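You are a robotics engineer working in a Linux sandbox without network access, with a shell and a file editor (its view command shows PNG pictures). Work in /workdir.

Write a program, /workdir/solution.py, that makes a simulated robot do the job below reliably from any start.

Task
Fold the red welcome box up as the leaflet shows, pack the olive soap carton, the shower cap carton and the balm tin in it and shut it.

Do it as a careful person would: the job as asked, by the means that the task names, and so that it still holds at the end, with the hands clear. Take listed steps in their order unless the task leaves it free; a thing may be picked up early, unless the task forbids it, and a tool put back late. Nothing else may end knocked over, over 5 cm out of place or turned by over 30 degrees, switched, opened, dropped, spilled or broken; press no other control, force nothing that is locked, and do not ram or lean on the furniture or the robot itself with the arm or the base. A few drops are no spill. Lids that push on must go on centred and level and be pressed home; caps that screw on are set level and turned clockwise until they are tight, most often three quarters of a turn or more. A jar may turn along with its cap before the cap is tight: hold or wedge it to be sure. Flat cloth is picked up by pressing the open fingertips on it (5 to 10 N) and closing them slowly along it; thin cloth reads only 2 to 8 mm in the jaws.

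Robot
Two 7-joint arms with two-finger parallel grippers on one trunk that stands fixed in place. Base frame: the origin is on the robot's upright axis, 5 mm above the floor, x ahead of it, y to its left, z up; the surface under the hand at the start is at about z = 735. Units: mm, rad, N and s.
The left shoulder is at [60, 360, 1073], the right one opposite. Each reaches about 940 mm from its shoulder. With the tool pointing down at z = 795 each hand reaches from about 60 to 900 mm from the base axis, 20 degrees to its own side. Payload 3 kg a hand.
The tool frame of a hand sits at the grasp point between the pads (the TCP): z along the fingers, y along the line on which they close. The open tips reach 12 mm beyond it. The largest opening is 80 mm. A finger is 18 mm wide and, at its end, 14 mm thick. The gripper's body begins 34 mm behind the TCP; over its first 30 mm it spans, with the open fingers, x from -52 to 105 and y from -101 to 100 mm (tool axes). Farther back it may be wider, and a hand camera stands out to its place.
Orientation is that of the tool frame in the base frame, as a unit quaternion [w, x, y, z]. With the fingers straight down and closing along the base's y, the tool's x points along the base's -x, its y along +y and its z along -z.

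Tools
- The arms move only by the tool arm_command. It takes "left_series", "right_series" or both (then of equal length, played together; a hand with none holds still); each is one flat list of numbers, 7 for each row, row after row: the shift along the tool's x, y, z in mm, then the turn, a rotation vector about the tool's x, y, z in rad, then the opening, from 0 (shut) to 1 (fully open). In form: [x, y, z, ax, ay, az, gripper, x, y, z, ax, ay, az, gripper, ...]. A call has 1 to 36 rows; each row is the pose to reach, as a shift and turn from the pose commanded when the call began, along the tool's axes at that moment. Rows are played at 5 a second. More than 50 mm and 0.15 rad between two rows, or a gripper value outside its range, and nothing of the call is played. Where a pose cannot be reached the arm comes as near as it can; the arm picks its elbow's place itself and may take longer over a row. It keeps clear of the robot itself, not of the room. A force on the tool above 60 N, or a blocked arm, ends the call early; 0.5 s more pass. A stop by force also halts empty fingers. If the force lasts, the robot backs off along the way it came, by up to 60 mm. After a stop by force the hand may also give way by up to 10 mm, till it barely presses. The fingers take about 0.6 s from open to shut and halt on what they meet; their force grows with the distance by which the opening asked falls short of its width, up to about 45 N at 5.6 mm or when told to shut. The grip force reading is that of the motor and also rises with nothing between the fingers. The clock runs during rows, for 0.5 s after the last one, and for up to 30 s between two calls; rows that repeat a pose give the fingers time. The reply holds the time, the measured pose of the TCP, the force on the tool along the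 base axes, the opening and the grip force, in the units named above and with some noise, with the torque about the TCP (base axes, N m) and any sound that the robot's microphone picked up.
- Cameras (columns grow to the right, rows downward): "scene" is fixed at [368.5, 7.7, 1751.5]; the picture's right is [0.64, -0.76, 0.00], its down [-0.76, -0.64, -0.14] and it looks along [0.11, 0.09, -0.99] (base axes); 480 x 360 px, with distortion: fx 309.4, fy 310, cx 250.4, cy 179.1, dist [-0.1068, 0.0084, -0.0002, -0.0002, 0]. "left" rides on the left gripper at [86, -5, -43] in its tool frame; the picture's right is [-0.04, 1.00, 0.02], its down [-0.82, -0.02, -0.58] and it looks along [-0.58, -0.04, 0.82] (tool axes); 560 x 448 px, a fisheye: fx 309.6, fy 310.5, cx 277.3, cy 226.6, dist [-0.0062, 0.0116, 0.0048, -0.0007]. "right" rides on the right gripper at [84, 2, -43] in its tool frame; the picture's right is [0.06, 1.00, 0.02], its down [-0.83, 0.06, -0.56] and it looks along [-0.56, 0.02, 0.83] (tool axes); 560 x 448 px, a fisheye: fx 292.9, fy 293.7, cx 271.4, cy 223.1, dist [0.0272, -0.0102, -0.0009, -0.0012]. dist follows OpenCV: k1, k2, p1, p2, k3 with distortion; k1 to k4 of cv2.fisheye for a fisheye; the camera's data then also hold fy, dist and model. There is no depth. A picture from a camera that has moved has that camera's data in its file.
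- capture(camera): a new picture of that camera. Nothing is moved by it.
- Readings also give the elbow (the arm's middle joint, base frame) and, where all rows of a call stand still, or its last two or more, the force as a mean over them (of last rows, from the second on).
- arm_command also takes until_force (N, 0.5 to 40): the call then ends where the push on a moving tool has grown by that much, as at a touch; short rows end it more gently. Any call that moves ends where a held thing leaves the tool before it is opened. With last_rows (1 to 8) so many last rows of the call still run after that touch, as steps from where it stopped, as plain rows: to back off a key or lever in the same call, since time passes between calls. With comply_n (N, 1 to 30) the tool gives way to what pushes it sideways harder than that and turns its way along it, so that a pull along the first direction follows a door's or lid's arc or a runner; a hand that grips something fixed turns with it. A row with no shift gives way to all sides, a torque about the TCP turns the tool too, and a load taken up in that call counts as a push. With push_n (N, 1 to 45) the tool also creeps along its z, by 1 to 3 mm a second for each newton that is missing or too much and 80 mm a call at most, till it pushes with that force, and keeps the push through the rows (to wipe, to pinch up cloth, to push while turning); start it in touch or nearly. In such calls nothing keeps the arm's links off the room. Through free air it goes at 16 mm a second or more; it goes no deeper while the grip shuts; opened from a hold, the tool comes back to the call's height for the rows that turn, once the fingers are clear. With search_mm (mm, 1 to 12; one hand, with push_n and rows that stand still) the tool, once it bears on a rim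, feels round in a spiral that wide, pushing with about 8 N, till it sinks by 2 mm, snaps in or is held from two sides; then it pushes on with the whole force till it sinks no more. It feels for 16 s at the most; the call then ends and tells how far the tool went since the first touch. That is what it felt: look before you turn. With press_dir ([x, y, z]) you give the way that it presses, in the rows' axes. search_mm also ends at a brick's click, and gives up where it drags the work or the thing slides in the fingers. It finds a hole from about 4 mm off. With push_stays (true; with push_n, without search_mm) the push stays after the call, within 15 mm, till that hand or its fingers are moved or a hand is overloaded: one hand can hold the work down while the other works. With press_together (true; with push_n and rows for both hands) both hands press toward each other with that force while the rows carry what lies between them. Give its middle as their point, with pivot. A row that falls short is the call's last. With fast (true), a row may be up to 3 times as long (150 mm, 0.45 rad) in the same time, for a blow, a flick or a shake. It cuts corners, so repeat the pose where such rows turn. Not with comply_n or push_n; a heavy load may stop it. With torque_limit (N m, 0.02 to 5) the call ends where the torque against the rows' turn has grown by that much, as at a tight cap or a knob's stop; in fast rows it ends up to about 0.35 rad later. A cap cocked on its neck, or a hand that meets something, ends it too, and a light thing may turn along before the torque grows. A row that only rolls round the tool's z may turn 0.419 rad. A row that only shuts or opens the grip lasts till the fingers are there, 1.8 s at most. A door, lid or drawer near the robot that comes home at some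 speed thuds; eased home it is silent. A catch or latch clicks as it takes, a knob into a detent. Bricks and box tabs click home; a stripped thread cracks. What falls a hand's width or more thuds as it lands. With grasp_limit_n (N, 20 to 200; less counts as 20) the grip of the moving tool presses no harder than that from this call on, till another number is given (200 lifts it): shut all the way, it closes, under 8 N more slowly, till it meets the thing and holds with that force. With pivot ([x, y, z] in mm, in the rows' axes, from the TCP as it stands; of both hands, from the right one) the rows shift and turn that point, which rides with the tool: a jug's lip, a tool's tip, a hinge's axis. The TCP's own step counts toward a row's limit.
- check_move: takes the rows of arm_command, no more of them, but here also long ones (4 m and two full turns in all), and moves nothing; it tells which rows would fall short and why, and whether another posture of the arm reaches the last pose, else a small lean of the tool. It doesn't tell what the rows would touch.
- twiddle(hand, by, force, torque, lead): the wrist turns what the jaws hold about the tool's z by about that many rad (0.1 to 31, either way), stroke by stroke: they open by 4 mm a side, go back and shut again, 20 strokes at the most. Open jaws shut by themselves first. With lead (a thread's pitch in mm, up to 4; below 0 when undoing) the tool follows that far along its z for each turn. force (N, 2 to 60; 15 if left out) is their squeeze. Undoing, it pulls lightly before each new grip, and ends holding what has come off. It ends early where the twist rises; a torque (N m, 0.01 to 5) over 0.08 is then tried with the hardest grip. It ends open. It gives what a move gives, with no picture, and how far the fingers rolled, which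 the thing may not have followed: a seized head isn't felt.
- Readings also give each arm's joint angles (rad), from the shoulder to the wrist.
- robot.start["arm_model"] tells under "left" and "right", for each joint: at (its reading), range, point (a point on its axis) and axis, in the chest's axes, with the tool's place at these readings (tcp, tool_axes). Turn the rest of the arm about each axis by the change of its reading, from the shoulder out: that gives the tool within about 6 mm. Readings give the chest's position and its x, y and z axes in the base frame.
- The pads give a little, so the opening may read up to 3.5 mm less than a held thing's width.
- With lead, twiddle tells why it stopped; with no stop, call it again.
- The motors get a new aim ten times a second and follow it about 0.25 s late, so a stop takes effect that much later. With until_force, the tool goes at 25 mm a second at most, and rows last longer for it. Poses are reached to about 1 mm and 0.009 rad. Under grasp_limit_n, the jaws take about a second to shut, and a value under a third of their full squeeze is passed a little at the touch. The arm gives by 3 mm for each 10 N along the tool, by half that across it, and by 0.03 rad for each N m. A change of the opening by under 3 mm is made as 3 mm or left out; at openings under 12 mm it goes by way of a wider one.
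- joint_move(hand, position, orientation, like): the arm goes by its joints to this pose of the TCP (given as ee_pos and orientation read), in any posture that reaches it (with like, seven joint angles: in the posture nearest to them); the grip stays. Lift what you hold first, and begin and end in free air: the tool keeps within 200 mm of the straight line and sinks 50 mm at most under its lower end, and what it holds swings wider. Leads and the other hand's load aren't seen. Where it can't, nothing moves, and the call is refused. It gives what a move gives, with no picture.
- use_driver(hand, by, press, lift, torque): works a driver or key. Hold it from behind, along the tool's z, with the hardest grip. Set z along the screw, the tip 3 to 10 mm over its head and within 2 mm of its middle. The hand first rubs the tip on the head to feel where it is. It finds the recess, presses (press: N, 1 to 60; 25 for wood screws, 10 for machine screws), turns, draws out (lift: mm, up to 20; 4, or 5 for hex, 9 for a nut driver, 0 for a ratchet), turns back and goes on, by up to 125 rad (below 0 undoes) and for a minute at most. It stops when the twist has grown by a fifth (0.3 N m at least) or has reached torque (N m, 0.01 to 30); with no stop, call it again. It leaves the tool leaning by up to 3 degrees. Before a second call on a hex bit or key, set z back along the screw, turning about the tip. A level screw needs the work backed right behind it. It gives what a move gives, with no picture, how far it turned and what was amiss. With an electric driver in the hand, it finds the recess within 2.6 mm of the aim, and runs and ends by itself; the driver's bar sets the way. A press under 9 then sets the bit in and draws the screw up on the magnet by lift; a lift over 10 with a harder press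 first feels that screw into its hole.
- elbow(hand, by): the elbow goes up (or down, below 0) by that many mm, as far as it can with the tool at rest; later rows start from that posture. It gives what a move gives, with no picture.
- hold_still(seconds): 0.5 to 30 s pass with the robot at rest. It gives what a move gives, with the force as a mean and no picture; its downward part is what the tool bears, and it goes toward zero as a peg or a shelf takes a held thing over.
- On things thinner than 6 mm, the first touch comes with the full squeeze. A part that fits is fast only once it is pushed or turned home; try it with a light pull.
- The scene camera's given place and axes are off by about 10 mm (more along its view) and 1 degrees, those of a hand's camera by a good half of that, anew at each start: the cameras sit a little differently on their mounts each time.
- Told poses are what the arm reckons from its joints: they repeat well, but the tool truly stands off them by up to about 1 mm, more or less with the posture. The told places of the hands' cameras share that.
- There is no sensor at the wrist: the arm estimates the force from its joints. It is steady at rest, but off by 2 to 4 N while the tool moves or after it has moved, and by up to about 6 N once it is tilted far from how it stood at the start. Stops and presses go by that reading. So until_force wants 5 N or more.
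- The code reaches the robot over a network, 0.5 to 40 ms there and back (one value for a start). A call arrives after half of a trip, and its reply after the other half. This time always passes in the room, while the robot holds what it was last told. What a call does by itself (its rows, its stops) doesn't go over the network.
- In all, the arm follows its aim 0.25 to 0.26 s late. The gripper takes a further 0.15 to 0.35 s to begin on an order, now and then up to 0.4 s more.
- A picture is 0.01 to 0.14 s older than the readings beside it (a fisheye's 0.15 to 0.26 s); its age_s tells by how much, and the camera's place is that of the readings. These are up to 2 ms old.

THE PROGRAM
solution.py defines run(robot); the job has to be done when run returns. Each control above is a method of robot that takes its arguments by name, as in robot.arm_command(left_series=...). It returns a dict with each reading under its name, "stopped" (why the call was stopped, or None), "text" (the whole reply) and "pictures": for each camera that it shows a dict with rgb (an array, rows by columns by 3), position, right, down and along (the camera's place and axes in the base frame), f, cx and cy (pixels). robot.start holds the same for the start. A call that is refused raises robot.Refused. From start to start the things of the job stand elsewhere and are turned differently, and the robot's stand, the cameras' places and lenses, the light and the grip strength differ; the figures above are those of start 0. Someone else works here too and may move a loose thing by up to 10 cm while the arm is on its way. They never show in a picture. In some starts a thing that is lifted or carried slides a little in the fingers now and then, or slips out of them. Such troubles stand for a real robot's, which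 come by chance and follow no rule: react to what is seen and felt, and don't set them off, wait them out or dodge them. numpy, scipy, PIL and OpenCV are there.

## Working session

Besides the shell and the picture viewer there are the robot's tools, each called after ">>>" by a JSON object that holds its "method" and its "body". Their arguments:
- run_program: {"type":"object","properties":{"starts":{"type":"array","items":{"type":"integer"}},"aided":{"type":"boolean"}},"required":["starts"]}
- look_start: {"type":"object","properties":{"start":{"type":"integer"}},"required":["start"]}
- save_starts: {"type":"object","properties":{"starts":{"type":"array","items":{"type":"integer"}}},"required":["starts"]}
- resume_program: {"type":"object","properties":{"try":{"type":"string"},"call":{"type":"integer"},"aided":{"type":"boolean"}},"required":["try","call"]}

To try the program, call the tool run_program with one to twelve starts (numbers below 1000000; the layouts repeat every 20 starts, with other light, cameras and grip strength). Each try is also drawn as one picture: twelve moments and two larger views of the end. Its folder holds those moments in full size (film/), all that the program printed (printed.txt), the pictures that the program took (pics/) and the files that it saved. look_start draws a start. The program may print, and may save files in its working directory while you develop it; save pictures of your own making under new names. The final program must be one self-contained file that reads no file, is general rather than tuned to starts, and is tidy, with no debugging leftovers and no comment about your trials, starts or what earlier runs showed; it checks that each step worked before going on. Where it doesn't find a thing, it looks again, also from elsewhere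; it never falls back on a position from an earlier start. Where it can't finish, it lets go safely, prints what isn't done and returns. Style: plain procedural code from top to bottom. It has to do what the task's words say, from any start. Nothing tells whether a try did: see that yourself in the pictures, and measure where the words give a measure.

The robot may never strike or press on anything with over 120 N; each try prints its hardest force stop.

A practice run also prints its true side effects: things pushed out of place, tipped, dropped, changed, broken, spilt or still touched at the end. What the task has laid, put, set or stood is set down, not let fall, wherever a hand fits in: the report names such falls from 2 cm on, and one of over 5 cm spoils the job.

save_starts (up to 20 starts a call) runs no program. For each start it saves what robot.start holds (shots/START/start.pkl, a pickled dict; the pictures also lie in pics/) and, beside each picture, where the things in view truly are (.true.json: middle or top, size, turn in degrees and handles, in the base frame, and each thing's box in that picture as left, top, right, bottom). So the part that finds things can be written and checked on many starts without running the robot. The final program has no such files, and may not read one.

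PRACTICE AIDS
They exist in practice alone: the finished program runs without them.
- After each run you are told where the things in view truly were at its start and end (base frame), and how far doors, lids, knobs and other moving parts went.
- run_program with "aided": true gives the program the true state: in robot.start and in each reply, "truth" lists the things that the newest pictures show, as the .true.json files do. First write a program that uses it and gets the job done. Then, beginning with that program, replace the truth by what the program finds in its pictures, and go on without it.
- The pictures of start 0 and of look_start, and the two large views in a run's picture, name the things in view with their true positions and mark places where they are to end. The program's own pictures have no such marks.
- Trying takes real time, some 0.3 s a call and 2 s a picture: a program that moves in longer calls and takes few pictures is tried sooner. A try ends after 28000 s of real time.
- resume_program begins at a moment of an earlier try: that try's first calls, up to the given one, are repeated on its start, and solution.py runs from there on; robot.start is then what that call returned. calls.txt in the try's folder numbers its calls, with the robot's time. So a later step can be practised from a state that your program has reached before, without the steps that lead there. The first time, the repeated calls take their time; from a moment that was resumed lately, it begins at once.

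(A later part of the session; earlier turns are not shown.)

>>> {"method": "run_program", "body": {"starts": [302,303,304,306,308,309]}}

```text
start 302: the program ran to its end; ended at 870 s after 395 calls; force stops 0; side effects: none; picture: runs/078_start302/film.png
truly, at the start (base frame, mm): red welcome box middle [559.0, 136.0, 750.0], turned -15.0 degrees; olive soap carton middle [500.0, -96.0, 763.0], turned -144.0 degrees; red welcome box inside top [559.0, 138.0, 752.0], turned -15.0 degrees; shower cap carton middle [443.0, -150.0, 762.0], turned -64.0 degrees; balm tin middle [441.0, -223.0, 762.0], turned -102.0 degrees; red welcome box left side middle [450.0, 165.0, 750.0], turned to -0.0 degrees (shut 90.0, open 0.0); red welcome box left back ear middle [474.0, 253.0, 750.0], turned to 0.0 degrees (shut 90.0, open 0.0); red welcome box left front ear middle [427.0, 75.0, 750.0], turned to -0.0 degrees (shut 90.0, open 0.0); red welcome box back wall middle [582.0, 225.0, 750.0], turned to -0.0 degrees (shut 90.0, open 0.0); red welcome box front wall middle [535.0, 47.0, 750.0], turned to -0.0 degrees (shut 90.0, open 0.0); toiletries tray middle [460.0, -159.0, 755.0], turned 158.0 degrees; red welcome box wall top middle [528.0, 19.0, 750.0], turned to -0.0 degrees (shut 90.0, open 0.0); red welcome box inner wall middle [520.0, -9.0, 750.0], turned to -0.0 degrees (shut 90.0, open 0.0); red welcome box right side middle [667.0, 107.0, 750.0], turned to -0.0 degrees (shut 90.0, open 0.0); red welcome box left lid wing middle [508.0, 338.0, 750.0], turned to 0.0 degrees (shut 90.0, open 0.0); red welcome box lid middle [604.0, 309.0, 750.0], turned to -0.0 degrees (shut 90.0, open 0.0)
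truly, at the end (base frame, mm): red welcome box right back ear middle [592.0, 104.0, 776.0], turned to 89.4 degrees (shut 90.0, open 0.0); red welcome box wall top middle [515.0, -13.0, 801.0], turned to 88.6 degrees (shut 90.0, open 0.0); red welcome box left lid wing middle [444.0, 66.0, 782.0], turned to 89.5 degrees (shut 90.0, open 0.0); red welcome box back wall middle [535.0, 117.0, 776.0], turned to 87.5 degrees (shut 90.0, open 0.0); red welcome box left side middle [439.0, 63.0, 776.0], turned to 89.3 degrees (shut 90.0, open 0.0); red welcome box right lid wing middle [607.0, 41.0, 782.0], turned to 89.3 degrees (shut 90.0, open 0.0); red welcome box lid flap middle [517.0, -5.0, 780.0], turned to 87.2 degrees (shut 90.0, open 0.0); red welcome box front wall middle [515.0, -16.0, 776.0], turned to 89.4 degrees (shut 90.0, open 0.0); red welcome box inner wall middle [516.0, -9.0, 776.0], turned to 90.6 degrees (shut 90.0, open 0.0); red welcome box lid middle [526.0, 57.0, 801.0], turned to 92.4 degrees (shut 90.0, open 0.0); red welcome box right side middle [611.0, 37.0, 776.0], turned to 89.7 degrees (shut 90.0, open 0.0); toiletries tray middle [460.0, -159.0, 755.0], turned 158.0 degrees; box leaflet middle [848.0, -9.0, 881.0], turned -113.0 degrees; yellow t-shirt middle [802.0, 453.0, 777.0], its own corners (two of the hem, then the upper outer ends) [[744.0, 483.0, 750.0], [755.0, 392.0, 750.0], [780.0, 360.0, 750.0], [775.0, 543.0, 750.0]], the middle of its top edge [896.0, 414.0, 750.0], 20% lying open
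truly, parts that move: red welcome box left side turns from 90 (shut) to 0 (open) degrees: -0 at the start, -0 to 139.9 on the way, 89.3 at the end; red welcome box left back ear turns from 90 (shut) to 0 (open) degrees: 0 at the start, -11 to 151.3 on the way, 89.5 at the end; red welcome box left front ear turns from 90 (shut) to 0 (open) degrees: -0 at the start, -11.1 to 151.1 on the way, 89.6 at the end; red welcome box back wall turns from 90 (shut) to 0 (open) degrees: -0 at the start, -0.5 to 90.5 on the way, 87.5 at the end; red welcome box front wall turns from 90 (shut) to 0 (open) degrees: -0 at the start, -0 to 91.4 on the way, 89.4 at the end; red welcome box wall top turns from 90 (shut) to 0 (open) degrees: -0 at the start, -0 to 97.9 on the way, 88.6 at the end; red welcome box inner wall turns from 90 (shut) to 0 (open) degrees: -0 at the start, -0 to 108.5 on the way, 90.6 at the end; red welcome box right side turns from 90 (shut) to 0 (open) degrees: -0 at the start, -0 to 140.3 on the way, 89.7 at the end

start 303: the program ran to its end; ended at 860 s after 399 calls; force stops 0; side effects: none; picture: runs/078_start303/film.png
truly, at the start (base frame, mm): red welcome box middle [461.0, 357.0, 734.0], turned 8.0 degrees; olive soap carton middle [429.0, -38.0, 748.0], turned 5.0 degrees; red welcome box inside top [461.0, 359.0, 736.0], turned 8.0 degrees; shower cap carton middle [400.0, -103.0, 746.0], turned 88.0 degrees; balm tin middle [392.0, -197.0, 746.0], turned -33.0 degrees; red welcome box front wall middle [474.0, 266.0, 734.0], turned to -0.0 degrees (shut 90.0, open 0.0); red welcome box wall top middle [478.0, 237.0, 734.0], turned to -0.0 degrees (shut 90.0, open 0.0); red welcome box inner wall middle [481.0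, 209.0, 734.0], turned to -0.0 degrees (shut 90.0, open 0.0); red welcome box left front ear middle [363.0, 250.0, 734.0], turned to -0.0 degrees (shut 90.0, open 0.0); toiletries tray middle [412.0, -105.0, 739.0], turned 163.0 degrees; red welcome box left side middle [350.0, 342.0, 734.0], turned to -0.0 degrees (shut 90.0, open 0.0); red welcome box right front ear middle [585.0, 281.0, 734.0], turned to -0.0 degrees (shut 90.0, open 0.0); red welcome box right side middle [572.0, 372.0, 734.0], turned to -0.0 degrees (shut 90.0, open 0.0); red welcome box back wall middle [449.0, 449.0, 734.0], turned to -0.0 degrees (shut 90.0, open 0.0); red welcome box left back ear middle [338.0, 433.0, 734.0], turned to 0.0 degrees (shut 90.0, open 0.0); red welcome box right back ear middle [560.0, 463.0, 734.0], turned to 0.0 degrees (shut 90.0, open 0.0)
truly, at the end (base frame, mm): red welcome box wall top middle [470.0, 42.0, 786.0], turned to 88.6 degrees (shut 90.0, open 0.0); red welcome box left lid wing middle [398.0, 119.0, 766.0], turned to 88.9 degrees (shut 90.0, open 0.0); red welcome box back wall middle [488.0, 171.0, 760.0], turned to 88.7 degrees (shut 90.0, open 0.0); red welcome box left side middle [393.0, 116.0, 760.0], turned to 89.2 degrees (shut 90.0, open 0.0); red welcome box right lid wing middle [560.0, 97.0, 766.0], turned to 91.2 degrees (shut 90.0, open 0.0); box leaflet middle [743.0, 155.0, 866.0], turned -97.0 degrees; red welcome box lid flap middle [471.0, 49.0, 764.0], turned to 88.5 degrees (shut 90.0, open 0.0); red welcome box front wall middle [470.0, 38.0, 760.0], turned to 89.4 degrees (shut 90.0, open 0.0); red welcome box lid middle [480.0, 111.0, 785.0], turned to 91.4 degrees (shut 90.0, open 0.0); red welcome box inner wall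 middle [471.0, 45.0, 760.0], turned to 90.6 degrees (shut 90.0, open 0.0); red welcome box right side middle [565.0, 93.0, 760.0], turned to 90.0 degrees (shut 90.0, open 0.0); toiletries tray middle [412.0, -105.0, 739.0], turned 163.0 degrees
truly, parts that move: red welcome box front wall turns from 90 (shut) to 0 (open) degrees: -0 at the start, -0 to 91.5 on the way, 89.4 at the end; red welcome box wall top turns from 90 (shut) to 0 (open) degrees: -0 at the start, -0 to 97.4 on the way, 88.6 at the end; red welcome box inner wall turns from 90 (shut) to 0 (open) degrees: -0 at the start, -0 to 110.4 on the way, 90.6 at the end; red welcome box left front ear turns from 90 (shut) to 0 (open) degrees: -0 at the start, -14.3 to 152 on the way, 89.6 at the end; red welcome box left side turns from 90 (shut) to 0 (open) degrees: -0 at the start, -0 to 141.5 on the way, 89.2 at the end; red welcome box right front ear turns from 90 (shut) to 0 (open) degrees: -0 at the start, -13.1 to 154 on the way, 89.6 at the end; red welcome box right side turns from 90 (shut) to 0 (open) degrees: -0 at the start, -0 to 140.9 on the way, 90 at the end; red welcome box back wall turns from 90 (shut) to 0 (open) degrees: -0 at the start, -0.8 to 90.6 on the way, 88.7 at the end

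start 304: the program ran to its end; ended at 822 s after 376 calls; force stops 0; side effects: none; picture: runs/078_start304/film.png
truly, at the start (base frame, mm): red welcome box middle [523.0, 251.0, 751.0], turned 24.0 degrees; olive soap carton middle [650.0, -154.0, 763.0], turned -111.0 degrees; red welcome box inside top [523.0, 253.0, 753.0], turned 24.0 degrees; shower cap carton middle [571.0, -209.0, 762.0], turned -126.0 degrees; balm tin middle [474.0, -228.0, 763.0], turned -5.0 degrees; fire extinguisher middle [676.0, -421.0, 917.0], turned 177.0 degrees; toiletries tray middle [572.0, -197.0, 755.0], turned 109.0 degrees; red welcome box right side middle [626.0, 296.0, 751.0], turned to -0.0 degrees (shut 90.0, open 0.0); red welcome box right back ear middle [589.0, 380.0, 751.0], turned to 0.0 degrees (shut 90.0, open 0.0); box leaflet middle [795.0, 193.0, 882.0], turned -86.0 degrees; red welcome box back wall middle [487.0, 336.0, 751.0], turned to -0.0 degrees (shut 90.0, open 0.0); red welcome box right front ear middle [663.0, 211.0, 751.0], turned to -0.0 degrees (shut 90.0, open 0.0); red welcome box front wall middle [560.0, 166.0, 751.0], turned to -0.0 degrees (shut 90.0, open 0.0); red welcome box right lid wing middle [543.0, 458.0, 751.0], turned to 0.0 degrees (shut 90.0, open 0.0); red welcome box lid middle [452.0, 415.0, 751.0], turned to -0.0 degrees (shut 90.0, open 0.0); red welcome box wall top middle [572.0, 140.0, 751.0], turned to -0.0 degrees (shut 90.0, open 0.0)
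truly, at the end (base frame, mm): red welcome box right back ear middle [589.0, 116.0, 776.0], turned to 89.5 degrees (shut 90.0, open 0.0); red welcome box left lid wing middle [452.0, 50.0, 783.0], turned to 90.2 degrees (shut 90.0, open 0.0); red welcome box right lid wing middle [616.0, 57.0, 783.0], turned to 90.4 degrees (shut 90.0, open 0.0); red welcome box left side middle [448.0, 46.0, 777.0], turned to 89.3 degrees (shut 90.0, open 0.0); box leaflet middle [795.0, 193.0, 882.0], turned -86.0 degrees; red welcome box wall top middle [537.0, -14.0, 802.0], turned to 89.4 degrees (shut 90.0, open 0.0); red welcome box right side middle [621.0, 53.0, 777.0], turned to 90.3 degrees (shut 90.0, open 0.0); red welcome box back wall middle [531.0, 117.0, 777.0], turned to 87.5 degrees (shut 90.0, open 0.0); red welcome box lid middle [534.0, 57.0, 802.0], turned to 92.4 degrees (shut 90.0, open 0.0); red welcome box lid flap middle [537.0, -6.0, 781.0], turned to 87.2 degrees (shut 90.0, open 0.0); red welcome box front wall middle [537.0, -17.0, 777.0], turned to 89.4 degrees (shut 90.0, open 0.0); red welcome box inner wall middle [537.0, -10.0, 777.0], turned to 89.9 degrees (shut 90.0, open 0.0); toiletries tray middle [572.0, -197.0, 755.0], turned 109.0 degrees; yellow t-shirt middle [726.0, 566.0, 777.0], its own corners (two of the hem, then the upper outer ends) [[664.0, 587.0, 751.0], [688.0, 499.0, 751.0], [717.0, 470.0, 751.0], [686.0, 651.0, 751.0]], the middle of its top edge [825.0, 541.0, 751.0], 20% lying open
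truly, parts that move: red welcome box right side turns from 90 (shut) to 0 (open) degrees: -0 at the start, -0 to 140.2 on the way, 90.3 at the end; red welcome box right back ear turns from 90 (shut) to 0 (open) degrees: 0 at the start, -11.6 to 152.6 on the way, 89.5 at the end; red welcome box back wall turns from 90 (shut) to 0 (open) degrees: -0 at the start, -0.5 to 90.5 on the way, 87.5 at the end; red welcome box right front ear turns from 90 (shut) to 0 (open) degrees: -0 at the start, -11.6 to 153.5 on the way, 89.6 at the end; red welcome box front wall turns from 90 (shut) to 0 (open) degrees: -0 at the start, -0 to 91.4 on the way, 89.4 at the end; red welcome box right lid wing turns from 90 (shut) to 0 (open) degrees: 0 at the start, 0 to 154.6 on the way, 90.4 at the end; red welcome box lid turns from 90 (shut) to 0 (open) degrees: -0 at the start, -0.4 to 92.4 on the way, 92.4 at the end; red welcome box wall top turns from 90 (shut) to 0 (open) degrees: -0 at the start, -0.3 to 98 on the way, 89.4 at the end

start 306: the program ran to its end; ended at 885 s after 407 calls; force stops 0; side effects: none; picture: runs/078_start306/film.png
truly, at the start (base frame, mm): red welcome box middle [564.0, 238.0, 742.0], turned -168.0 degrees; olive soap carton middle [622.0, -252.0, 754.0], turned 123.0 degrees; red welcome box inside top [565.0, 237.0, 743.0], turned -168.0 degrees; shower cap carton middle [703.0, -272.0, 753.0], turned -88.0 degrees; balm tin middle [562.0, -172.0, 753.0], turned -33.0 degrees; red welcome box right side middle [455.0, 215.0, 742.0], turned to -0.0 degrees (shut 90.0, open 0.0); red welcome box front wall middle [546.0, 329.0, 742.0], turned to -0.0 degrees (shut 90.0, open 0.0); red welcome box back wall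 middle [583.0, 148.0, 742.0], turned to -0.0 degrees (shut 90.0, open 0.0); red welcome box right front ear middle [436.0, 306.0, 742.0], turned to -0.0 degrees (shut 90.0, open 0.0); red welcome box wall top middle [540.0, 357.0, 742.0], turned to -0.0 degrees (shut 90.0, open 0.0); red welcome box right back ear middle [473.0, 126.0, 742.0], turned to 0.0 degrees (shut 90.0, open 0.0); red welcome box left side middle [674.0, 261.0, 742.0], turned to -0.0 degrees (shut 90.0, open 0.0); red welcome box inner wall middle [534.0, 385.0, 742.0], turned to -0.0 degrees (shut 90.0, open 0.0); red welcome box left front ear middle [655.0, 352.0, 742.0], turned to -0.0 degrees (shut 90.0, open 0.0); red welcome box left back ear middle [693.0, 171.0, 742.0], turned to 0.0 degrees (shut 90.0, open 0.0); red welcome box lid middle [601.0, 63.0, 742.0], turned to -0.0 degrees (shut 90.0, open 0.0)
truly, at the end (base frame, mm): red welcome box right back ear middle [599.0, 113.0, 767.0], turned to 89.5 degrees (shut 90.0, open 0.0); red welcome box left lid wing middle [461.0, 51.0, 774.0], turned to 89.4 degrees (shut 90.0, open 0.0); red welcome box left side middle [456.0, 47.0, 767.0], turned to 89.3 degrees (shut 90.0, open 0.0); red welcome box right lid wing middle [625.0, 55.0, 774.0], turned to 89.9 degrees (shut 90.0, open 0.0); red welcome box wall top middle [545.0, -15.0, 793.0], turned to 88.9 degrees (shut 90.0, open 0.0); red welcome box right side middle [630.0, 51.0, 767.0], turned to 90.1 degrees (shut 90.0, open 0.0); red welcome box back wall middle [541.0, 116.0, 767.0], turned to 87.5 degrees (shut 90.0, open 0.0); red welcome box lid middle [543.0, 56.0, 793.0], turned to 92.4 degrees (shut 90.0, open 0.0); red welcome box lid flap middle [544.0, -7.0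, 772.0], turned to 87.1 degrees (shut 90.0, open 0.0); red welcome box front wall middle [545.0, -18.0, 767.0], turned to 89.4 degrees (shut 90.0, open 0.0); red welcome box inner wall middle [545.0, -11.0, 768.0], turned to 90.5 degrees (shut 90.0, open 0.0); box leaflet middle [895.0, 42.0, 873.0], turned -94.0 degrees; toiletries tray middle [625.0, -229.0, 747.0], turned 66.0 degrees; yellow t-shirt middle [858.0, 480.0, 768.0], its own corners (two of the hem, then the upper outer ends) [[799.0, 509.0, 742.0], [811.0, 418.0, 742.0], [836.0, 386.0, 741.0], [830.0, 569.0, 741.0]], the middle of its top edge [952.0, 441.0, 742.0], 20% lying open
truly, parts that move: red welcome box right side turns from 90 (shut) to 0 (open) degrees: -0 at the start, -0 to 141.1 on the way, 90.1 at the end; red welcome box front wall turns from 90 (shut) to 0 (open) degrees: -0 at the start, -0 to 91.4 on the way, 89.4 at the end; red welcome box back wall turns from 90 (shut) to 0 (open) degrees: -0 at the start, -0.6 to 90.5 on the way, 87.5 at the end; red welcome box right front ear turns from 90 (shut) to 0 (open) degrees: -0 at the start, -13.6 to 152.2 on the way, 89.6 at the end; red welcome box wall top turns from 90 (shut) to 0 (open) degrees: -0 at the start, -0.4 to 97.2 on the way, 88.9 at the end; red welcome box right back ear turns from 90 (shut) to 0 (open) degrees: 0 at the start, -13.6 to 152.5 on the way, 89.5 at the end; red welcome box left side turns from 90 (shut) to 0 (open) degrees: -0 at the start, -0 to 139.9 on the way, 89.3 at the end; red welcome box inner wall turns from 90 (shut) to 0 (open) degrees: -0 at the start, -0.1 to 109.2 on the way, 90.5 at the end

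start 308: the program ran to its end; ended at 948 s after 430 calls; force stops 0; side effects: none; picture: runs/078_start308/film.png
truly, at the start (base frame, mm): red welcome box middle [686.0, 209.0, 741.0], turned 158.0 degrees; olive soap carton middle [622.0, -186.0, 754.0], turned -103.0 degrees; red welcome box inside top [685.0, 207.0, 742.0], turned 158.0 degrees; shower cap carton middle [533.0, -172.0, 752.0], turned 102.0 degrees; balm tin middle [707.0, -176.0, 752.0], turned -24.0 degrees; toiletries tray middle [617.0, -174.0, 745.0], turned -102.0 degrees; red welcome box lid flap middle [586.0, -33.0, 741.0], turned to 0.0 degrees (shut 90.0, open 0.0); red welcome box right side middle [582.0, 252.0, 741.0], turned to -0.0 degrees (shut 90.0, open 0.0); red welcome box right front ear middle [618.0, 337.0, 741.0], turned to -0.0 degrees (shut 90.0, open 0.0); red welcome box right back ear middle [547.0, 167.0, 741.0], turned to 0.0 degrees (shut 90.0, open 0.0); red welcome box front wall middle [721.0, 294.0, 741.0], turned to -0.0 degrees (shut 90.0, open 0.0); red welcome box wall top middle [732.0, 321.0, 741.0], turned to -0.0 degrees (shut 90.0, open 0.0); red welcome box lid middle [617.0, 43.0, 741.0], turned to -0.0 degrees (shut 90.0, open 0.0); red welcome box inner wall middle [743.0, 347.0, 741.0], turned to -0.0 degrees (shut 90.0, open 0.0); red welcome box right lid wing middle [523.0, 79.0, 741.0], turned to 0.0 degrees (shut 90.0, open 0.0); red welcome box back wall middle [651.0, 124.0, 741.0], turned to -0.0 degrees (shut 90.0, open 0.0)
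truly, at the end (base frame, mm): red welcome box middle [576.0, 23.0, 741.0], turned 3.0 degrees; red welcome box right back ear middle [631.0, 89.0, 766.0], turned to 89.5 degrees (shut 90.0, open 0.0); red welcome box left lid wing middle [494.0, 23.0, 773.0], turned to 89.8 degrees (shut 90.0, open 0.0); red welcome box left side middle [490.0, 19.0, 766.0], turned to 89.3 degrees (shut 90.0, open 0.0); red welcome box right lid wing middle [658.0, 30.0, 773.0], turned to 89.5 degrees (shut 90.0, open 0.0); red welcome box wall top middle [579.0, -41.0, 792.0], turned to 89.0 degrees (shut 90.0, open 0.0); red welcome box right side middle [663.0, 26.0, 766.0], turned to 90.2 degrees (shut 90.0, open 0.0); red welcome box back wall middle [573.0, 90.0, 766.0], turned to 87.5 degrees (shut 90.0, open 0.0); red welcome box lid middle [576.0, 30.0, 792.0], turned to 92.4 degrees (shut 90.0, open 0.0); red welcome box lid flap middle [579.0, -33.0, 771.0], turned to 87.2 degrees (shut 90.0, open 0.0); red welcome box front wall middle [579.0, -44.0, 766.0], turned to 89.4 degrees (shut 90.0, open 0.0); red welcome box inner wall middle [579.0, -37.0, 767.0], turned to 90.2 degrees (shut 90.0, open 0.0); toiletries tray middle [616.0, -176.0, 745.0], turned -102.0 degrees; box leaflet middle [1015.0, -71.0, 872.0], turned -88.0 degrees
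truly, parts that move: red welcome box lid flap turns from 90 (shut) to 0 (open) degrees: 0 at the start, -0.3 to 115.5 on the way, 87.2 at the end; red welcome box right side turns from 90 (shut) to 0 (open) degrees: -0 at the start, -0.1 to 139.5 on the way, 90.2 at the end; red welcome box right front ear turns from 90 (shut) to 0 (open) degrees: -0 at the start, -10.2 to 151.5 on the way, 89.6 at the end; red welcome box right back ear turns from 90 (shut) to 0 (open) degrees: 0 at the start, -10.2 to 154.7 on the way, 89.5 at the end; red welcome box front wall turns from 90 (shut) to 0 (open) degrees: -0 at the start, -0 to 91.4 on the way, 89.4 at the end; red welcome box wall top turns from 90 (shut) to 0 (open) degrees: -0 at the start, -0 to 98.1 on the way, 89 at the end; red welcome box lid turns from 90 (shut) to 0 (open) degrees: -0 at the start, -0.9 to 92.5 on the way, 92.4 at the end; red welcome box inner wall turns from 90 (shut) to 0 (open) degrees: -0 at the start, -0 to 109.2 on the way, 90.2 at the end

start 309: the program ran to its end; ended at 869 s after 393 calls; force stops 0; side effects: none; picture: runs/078_start309/film.png
truly, at the start (base frame, mm): red welcome box middle [487.0, 215.0, 744.0], turned 175.0 degrees; olive soap carton middle [485.0, -209.0, 757.0], turned -108.0 degrees; red welcome box inside top [487.0, 213.0, 746.0], turned 175.0 degrees; shower cap carton middle [418.0, -177.0, 756.0], turned -166.0 degrees; balm tin middle [563.0, -210.0, 756.0], turned 167.0 degrees; toiletries tray middle [497.0, -204.0, 749.0], turned -100.0 degrees; red welcome box left side middle [599.0, 205.0, 744.0], turned to -0.0 degrees (shut 90.0, open 0.0); red welcome box left back ear middle [591.0, 114.0, 744.0],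 turned to 0.0 degrees (shut 90.0, open 0.0); red welcome box left front ear middle [606.0, 298.0, 744.0], turned to -0.0 degrees (shut 90.0, open 0.0); red welcome box back wall middle [480.0, 123.0, 744.0], turned to -0.0 degrees (shut 90.0, open 0.0); red welcome box front wall middle [495.0, 307.0, 744.0], turned to -0.0 degrees (shut 90.0, open 0.0); red welcome box lid flap middle [466.0, -46.0, 744.0], turned to 0.0 degrees (shut 90.0, open 0.0); red welcome box wall top middle [497.0, 335.0, 744.0], turned to -0.0 degrees (shut 90.0, open 0.0); red welcome box inner wall middle [500.0, 364.0, 744.0], turned to -0.0 degrees (shut 90.0, open 0.0); box leaflet middle [794.0, 129.0, 875.0], turned -96.0 degrees; red welcome box right side middle [375.0, 224.0, 744.0], turned to -0.0 degrees (shut 90.0, open 0.0)
truly, at the end (base frame, mm): red welcome box wall top middle [516.0, -13.0, 795.0], turned to 89.1 degrees (shut 90.0, open 0.0); box leaflet middle [794.0, 129.0, 875.0], turned -96.0 degrees; red welcome box left lid wing middle [446.0, 67.0, 776.0], turned to 90.2 degrees (shut 90.0, open 0.0); red welcome box back wall middle [537.0, 117.0, 770.0], turned to 87.5 degrees (shut 90.0, open 0.0); red welcome box left side middle [440.0, 64.0, 770.0], turned to 89.3 degrees (shut 90.0, open 0.0); red welcome box right lid wing middle [607.0, 41.0, 776.0], turned to 90.0 degrees (shut 90.0, open 0.0); red welcome box lid flap middle [517.0, -4.0, 774.0], turned to 87.1 degrees (shut 90.0, open 0.0); red welcome box front wall middle [515.0, -16.0, 770.0], turned to 89.4 degrees (shut 90.0, open 0.0); red welcome box inner wall middle [516.0, -9.0, 770.0], turned to 90.2 degrees (shut 90.0, open 0.0); red welcome box lid middle [527.0, 57.0, 795.0], turned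 to 92.4 degrees (shut 90.0, open 0.0); red welcome box right side middle [611.0, 36.0, 770.0], turned to 90.2 degrees (shut 90.0, open 0.0); toiletries tray middle [497.0, -204.0, 749.0], turned -100.0 degrees; yellow t-shirt middle [780.0, 479.0, 771.0], its own corners (two of the hem, then the upper outer ends) [[720.0, 507.0, 744.0], [735.0, 416.0, 744.0], [761.0, 385.0, 744.0], [749.0, 568.0, 744.0]], the middle of its top edge [875.0, 443.0, 745.0], 20% lying open
truly, parts that move: red welcome box left side turns from 90 (shut) to 0 (open) degrees: -0 at the start, -0 to 140.9 on the way, 89.3 at the end; red welcome box left back ear turns from 90 (shut) to 0 (open) degrees: 0 at the start, -13.1 to 151.9 on the way, 89.6 at the end; red welcome box left front ear turns from 90 (shut) to 0 (open) degrees: -0 at the start, -13.2 to 150.2 on the way, 89.6 at the end; red welcome box back wall turns from 90 (shut) to 0 (open) degrees: -0 at the start, -0.4 to 90.5 on the way, 87.5 at the end; red welcome box front wall turns from 90 (shut) to 0 (open) degrees: -0 at the start, -0 to 91.3 on the way, 89.4 at the end; red welcome box lid flap turns from 90 (shut) to 0 (open) degrees: 0 at the start, -0.1 to 115.4 on the way, 87.1 at the end; red welcome box wall top turns from 90 (shut) to 0 (open) degrees: -0 at the start, -0 to 97.3 on the way, 89.1 at the end; red welcome box inner wall turns from 90 (shut) to 0 (open) degrees: -0 at the start, -0 to 107.2 on the way, 90.2 at the end
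```

```bash
cd /workdir && cp solution.py tmp/final_078.py && cat > dev/ends.py <<'E'
import sys,glob,cv2,numpy as np
cols=[]
for d in sorted(sum([glob.glob(f'runs/{a}*') for a in sys.argv[1:]],[])):
    p=sorted(glob.glob(d+'/pics/*_right.png'))
    ims=[cv2.resize(cv2.imread(f)[40:400,60:500],(264,216),interpolation=cv2.INTER_AREA) for f in (p[-3],p[-1])]
    cv2.putText(ims[0],d.split('start')[1],(4,18),0,0.6,(255,255,255),2); cols.append(np.vstack(ims))
cv2.imwrite('tmp/ends.png',np.hstack(cols))
E
python3 dev/ends.py 078
```

```text
(no output)
```

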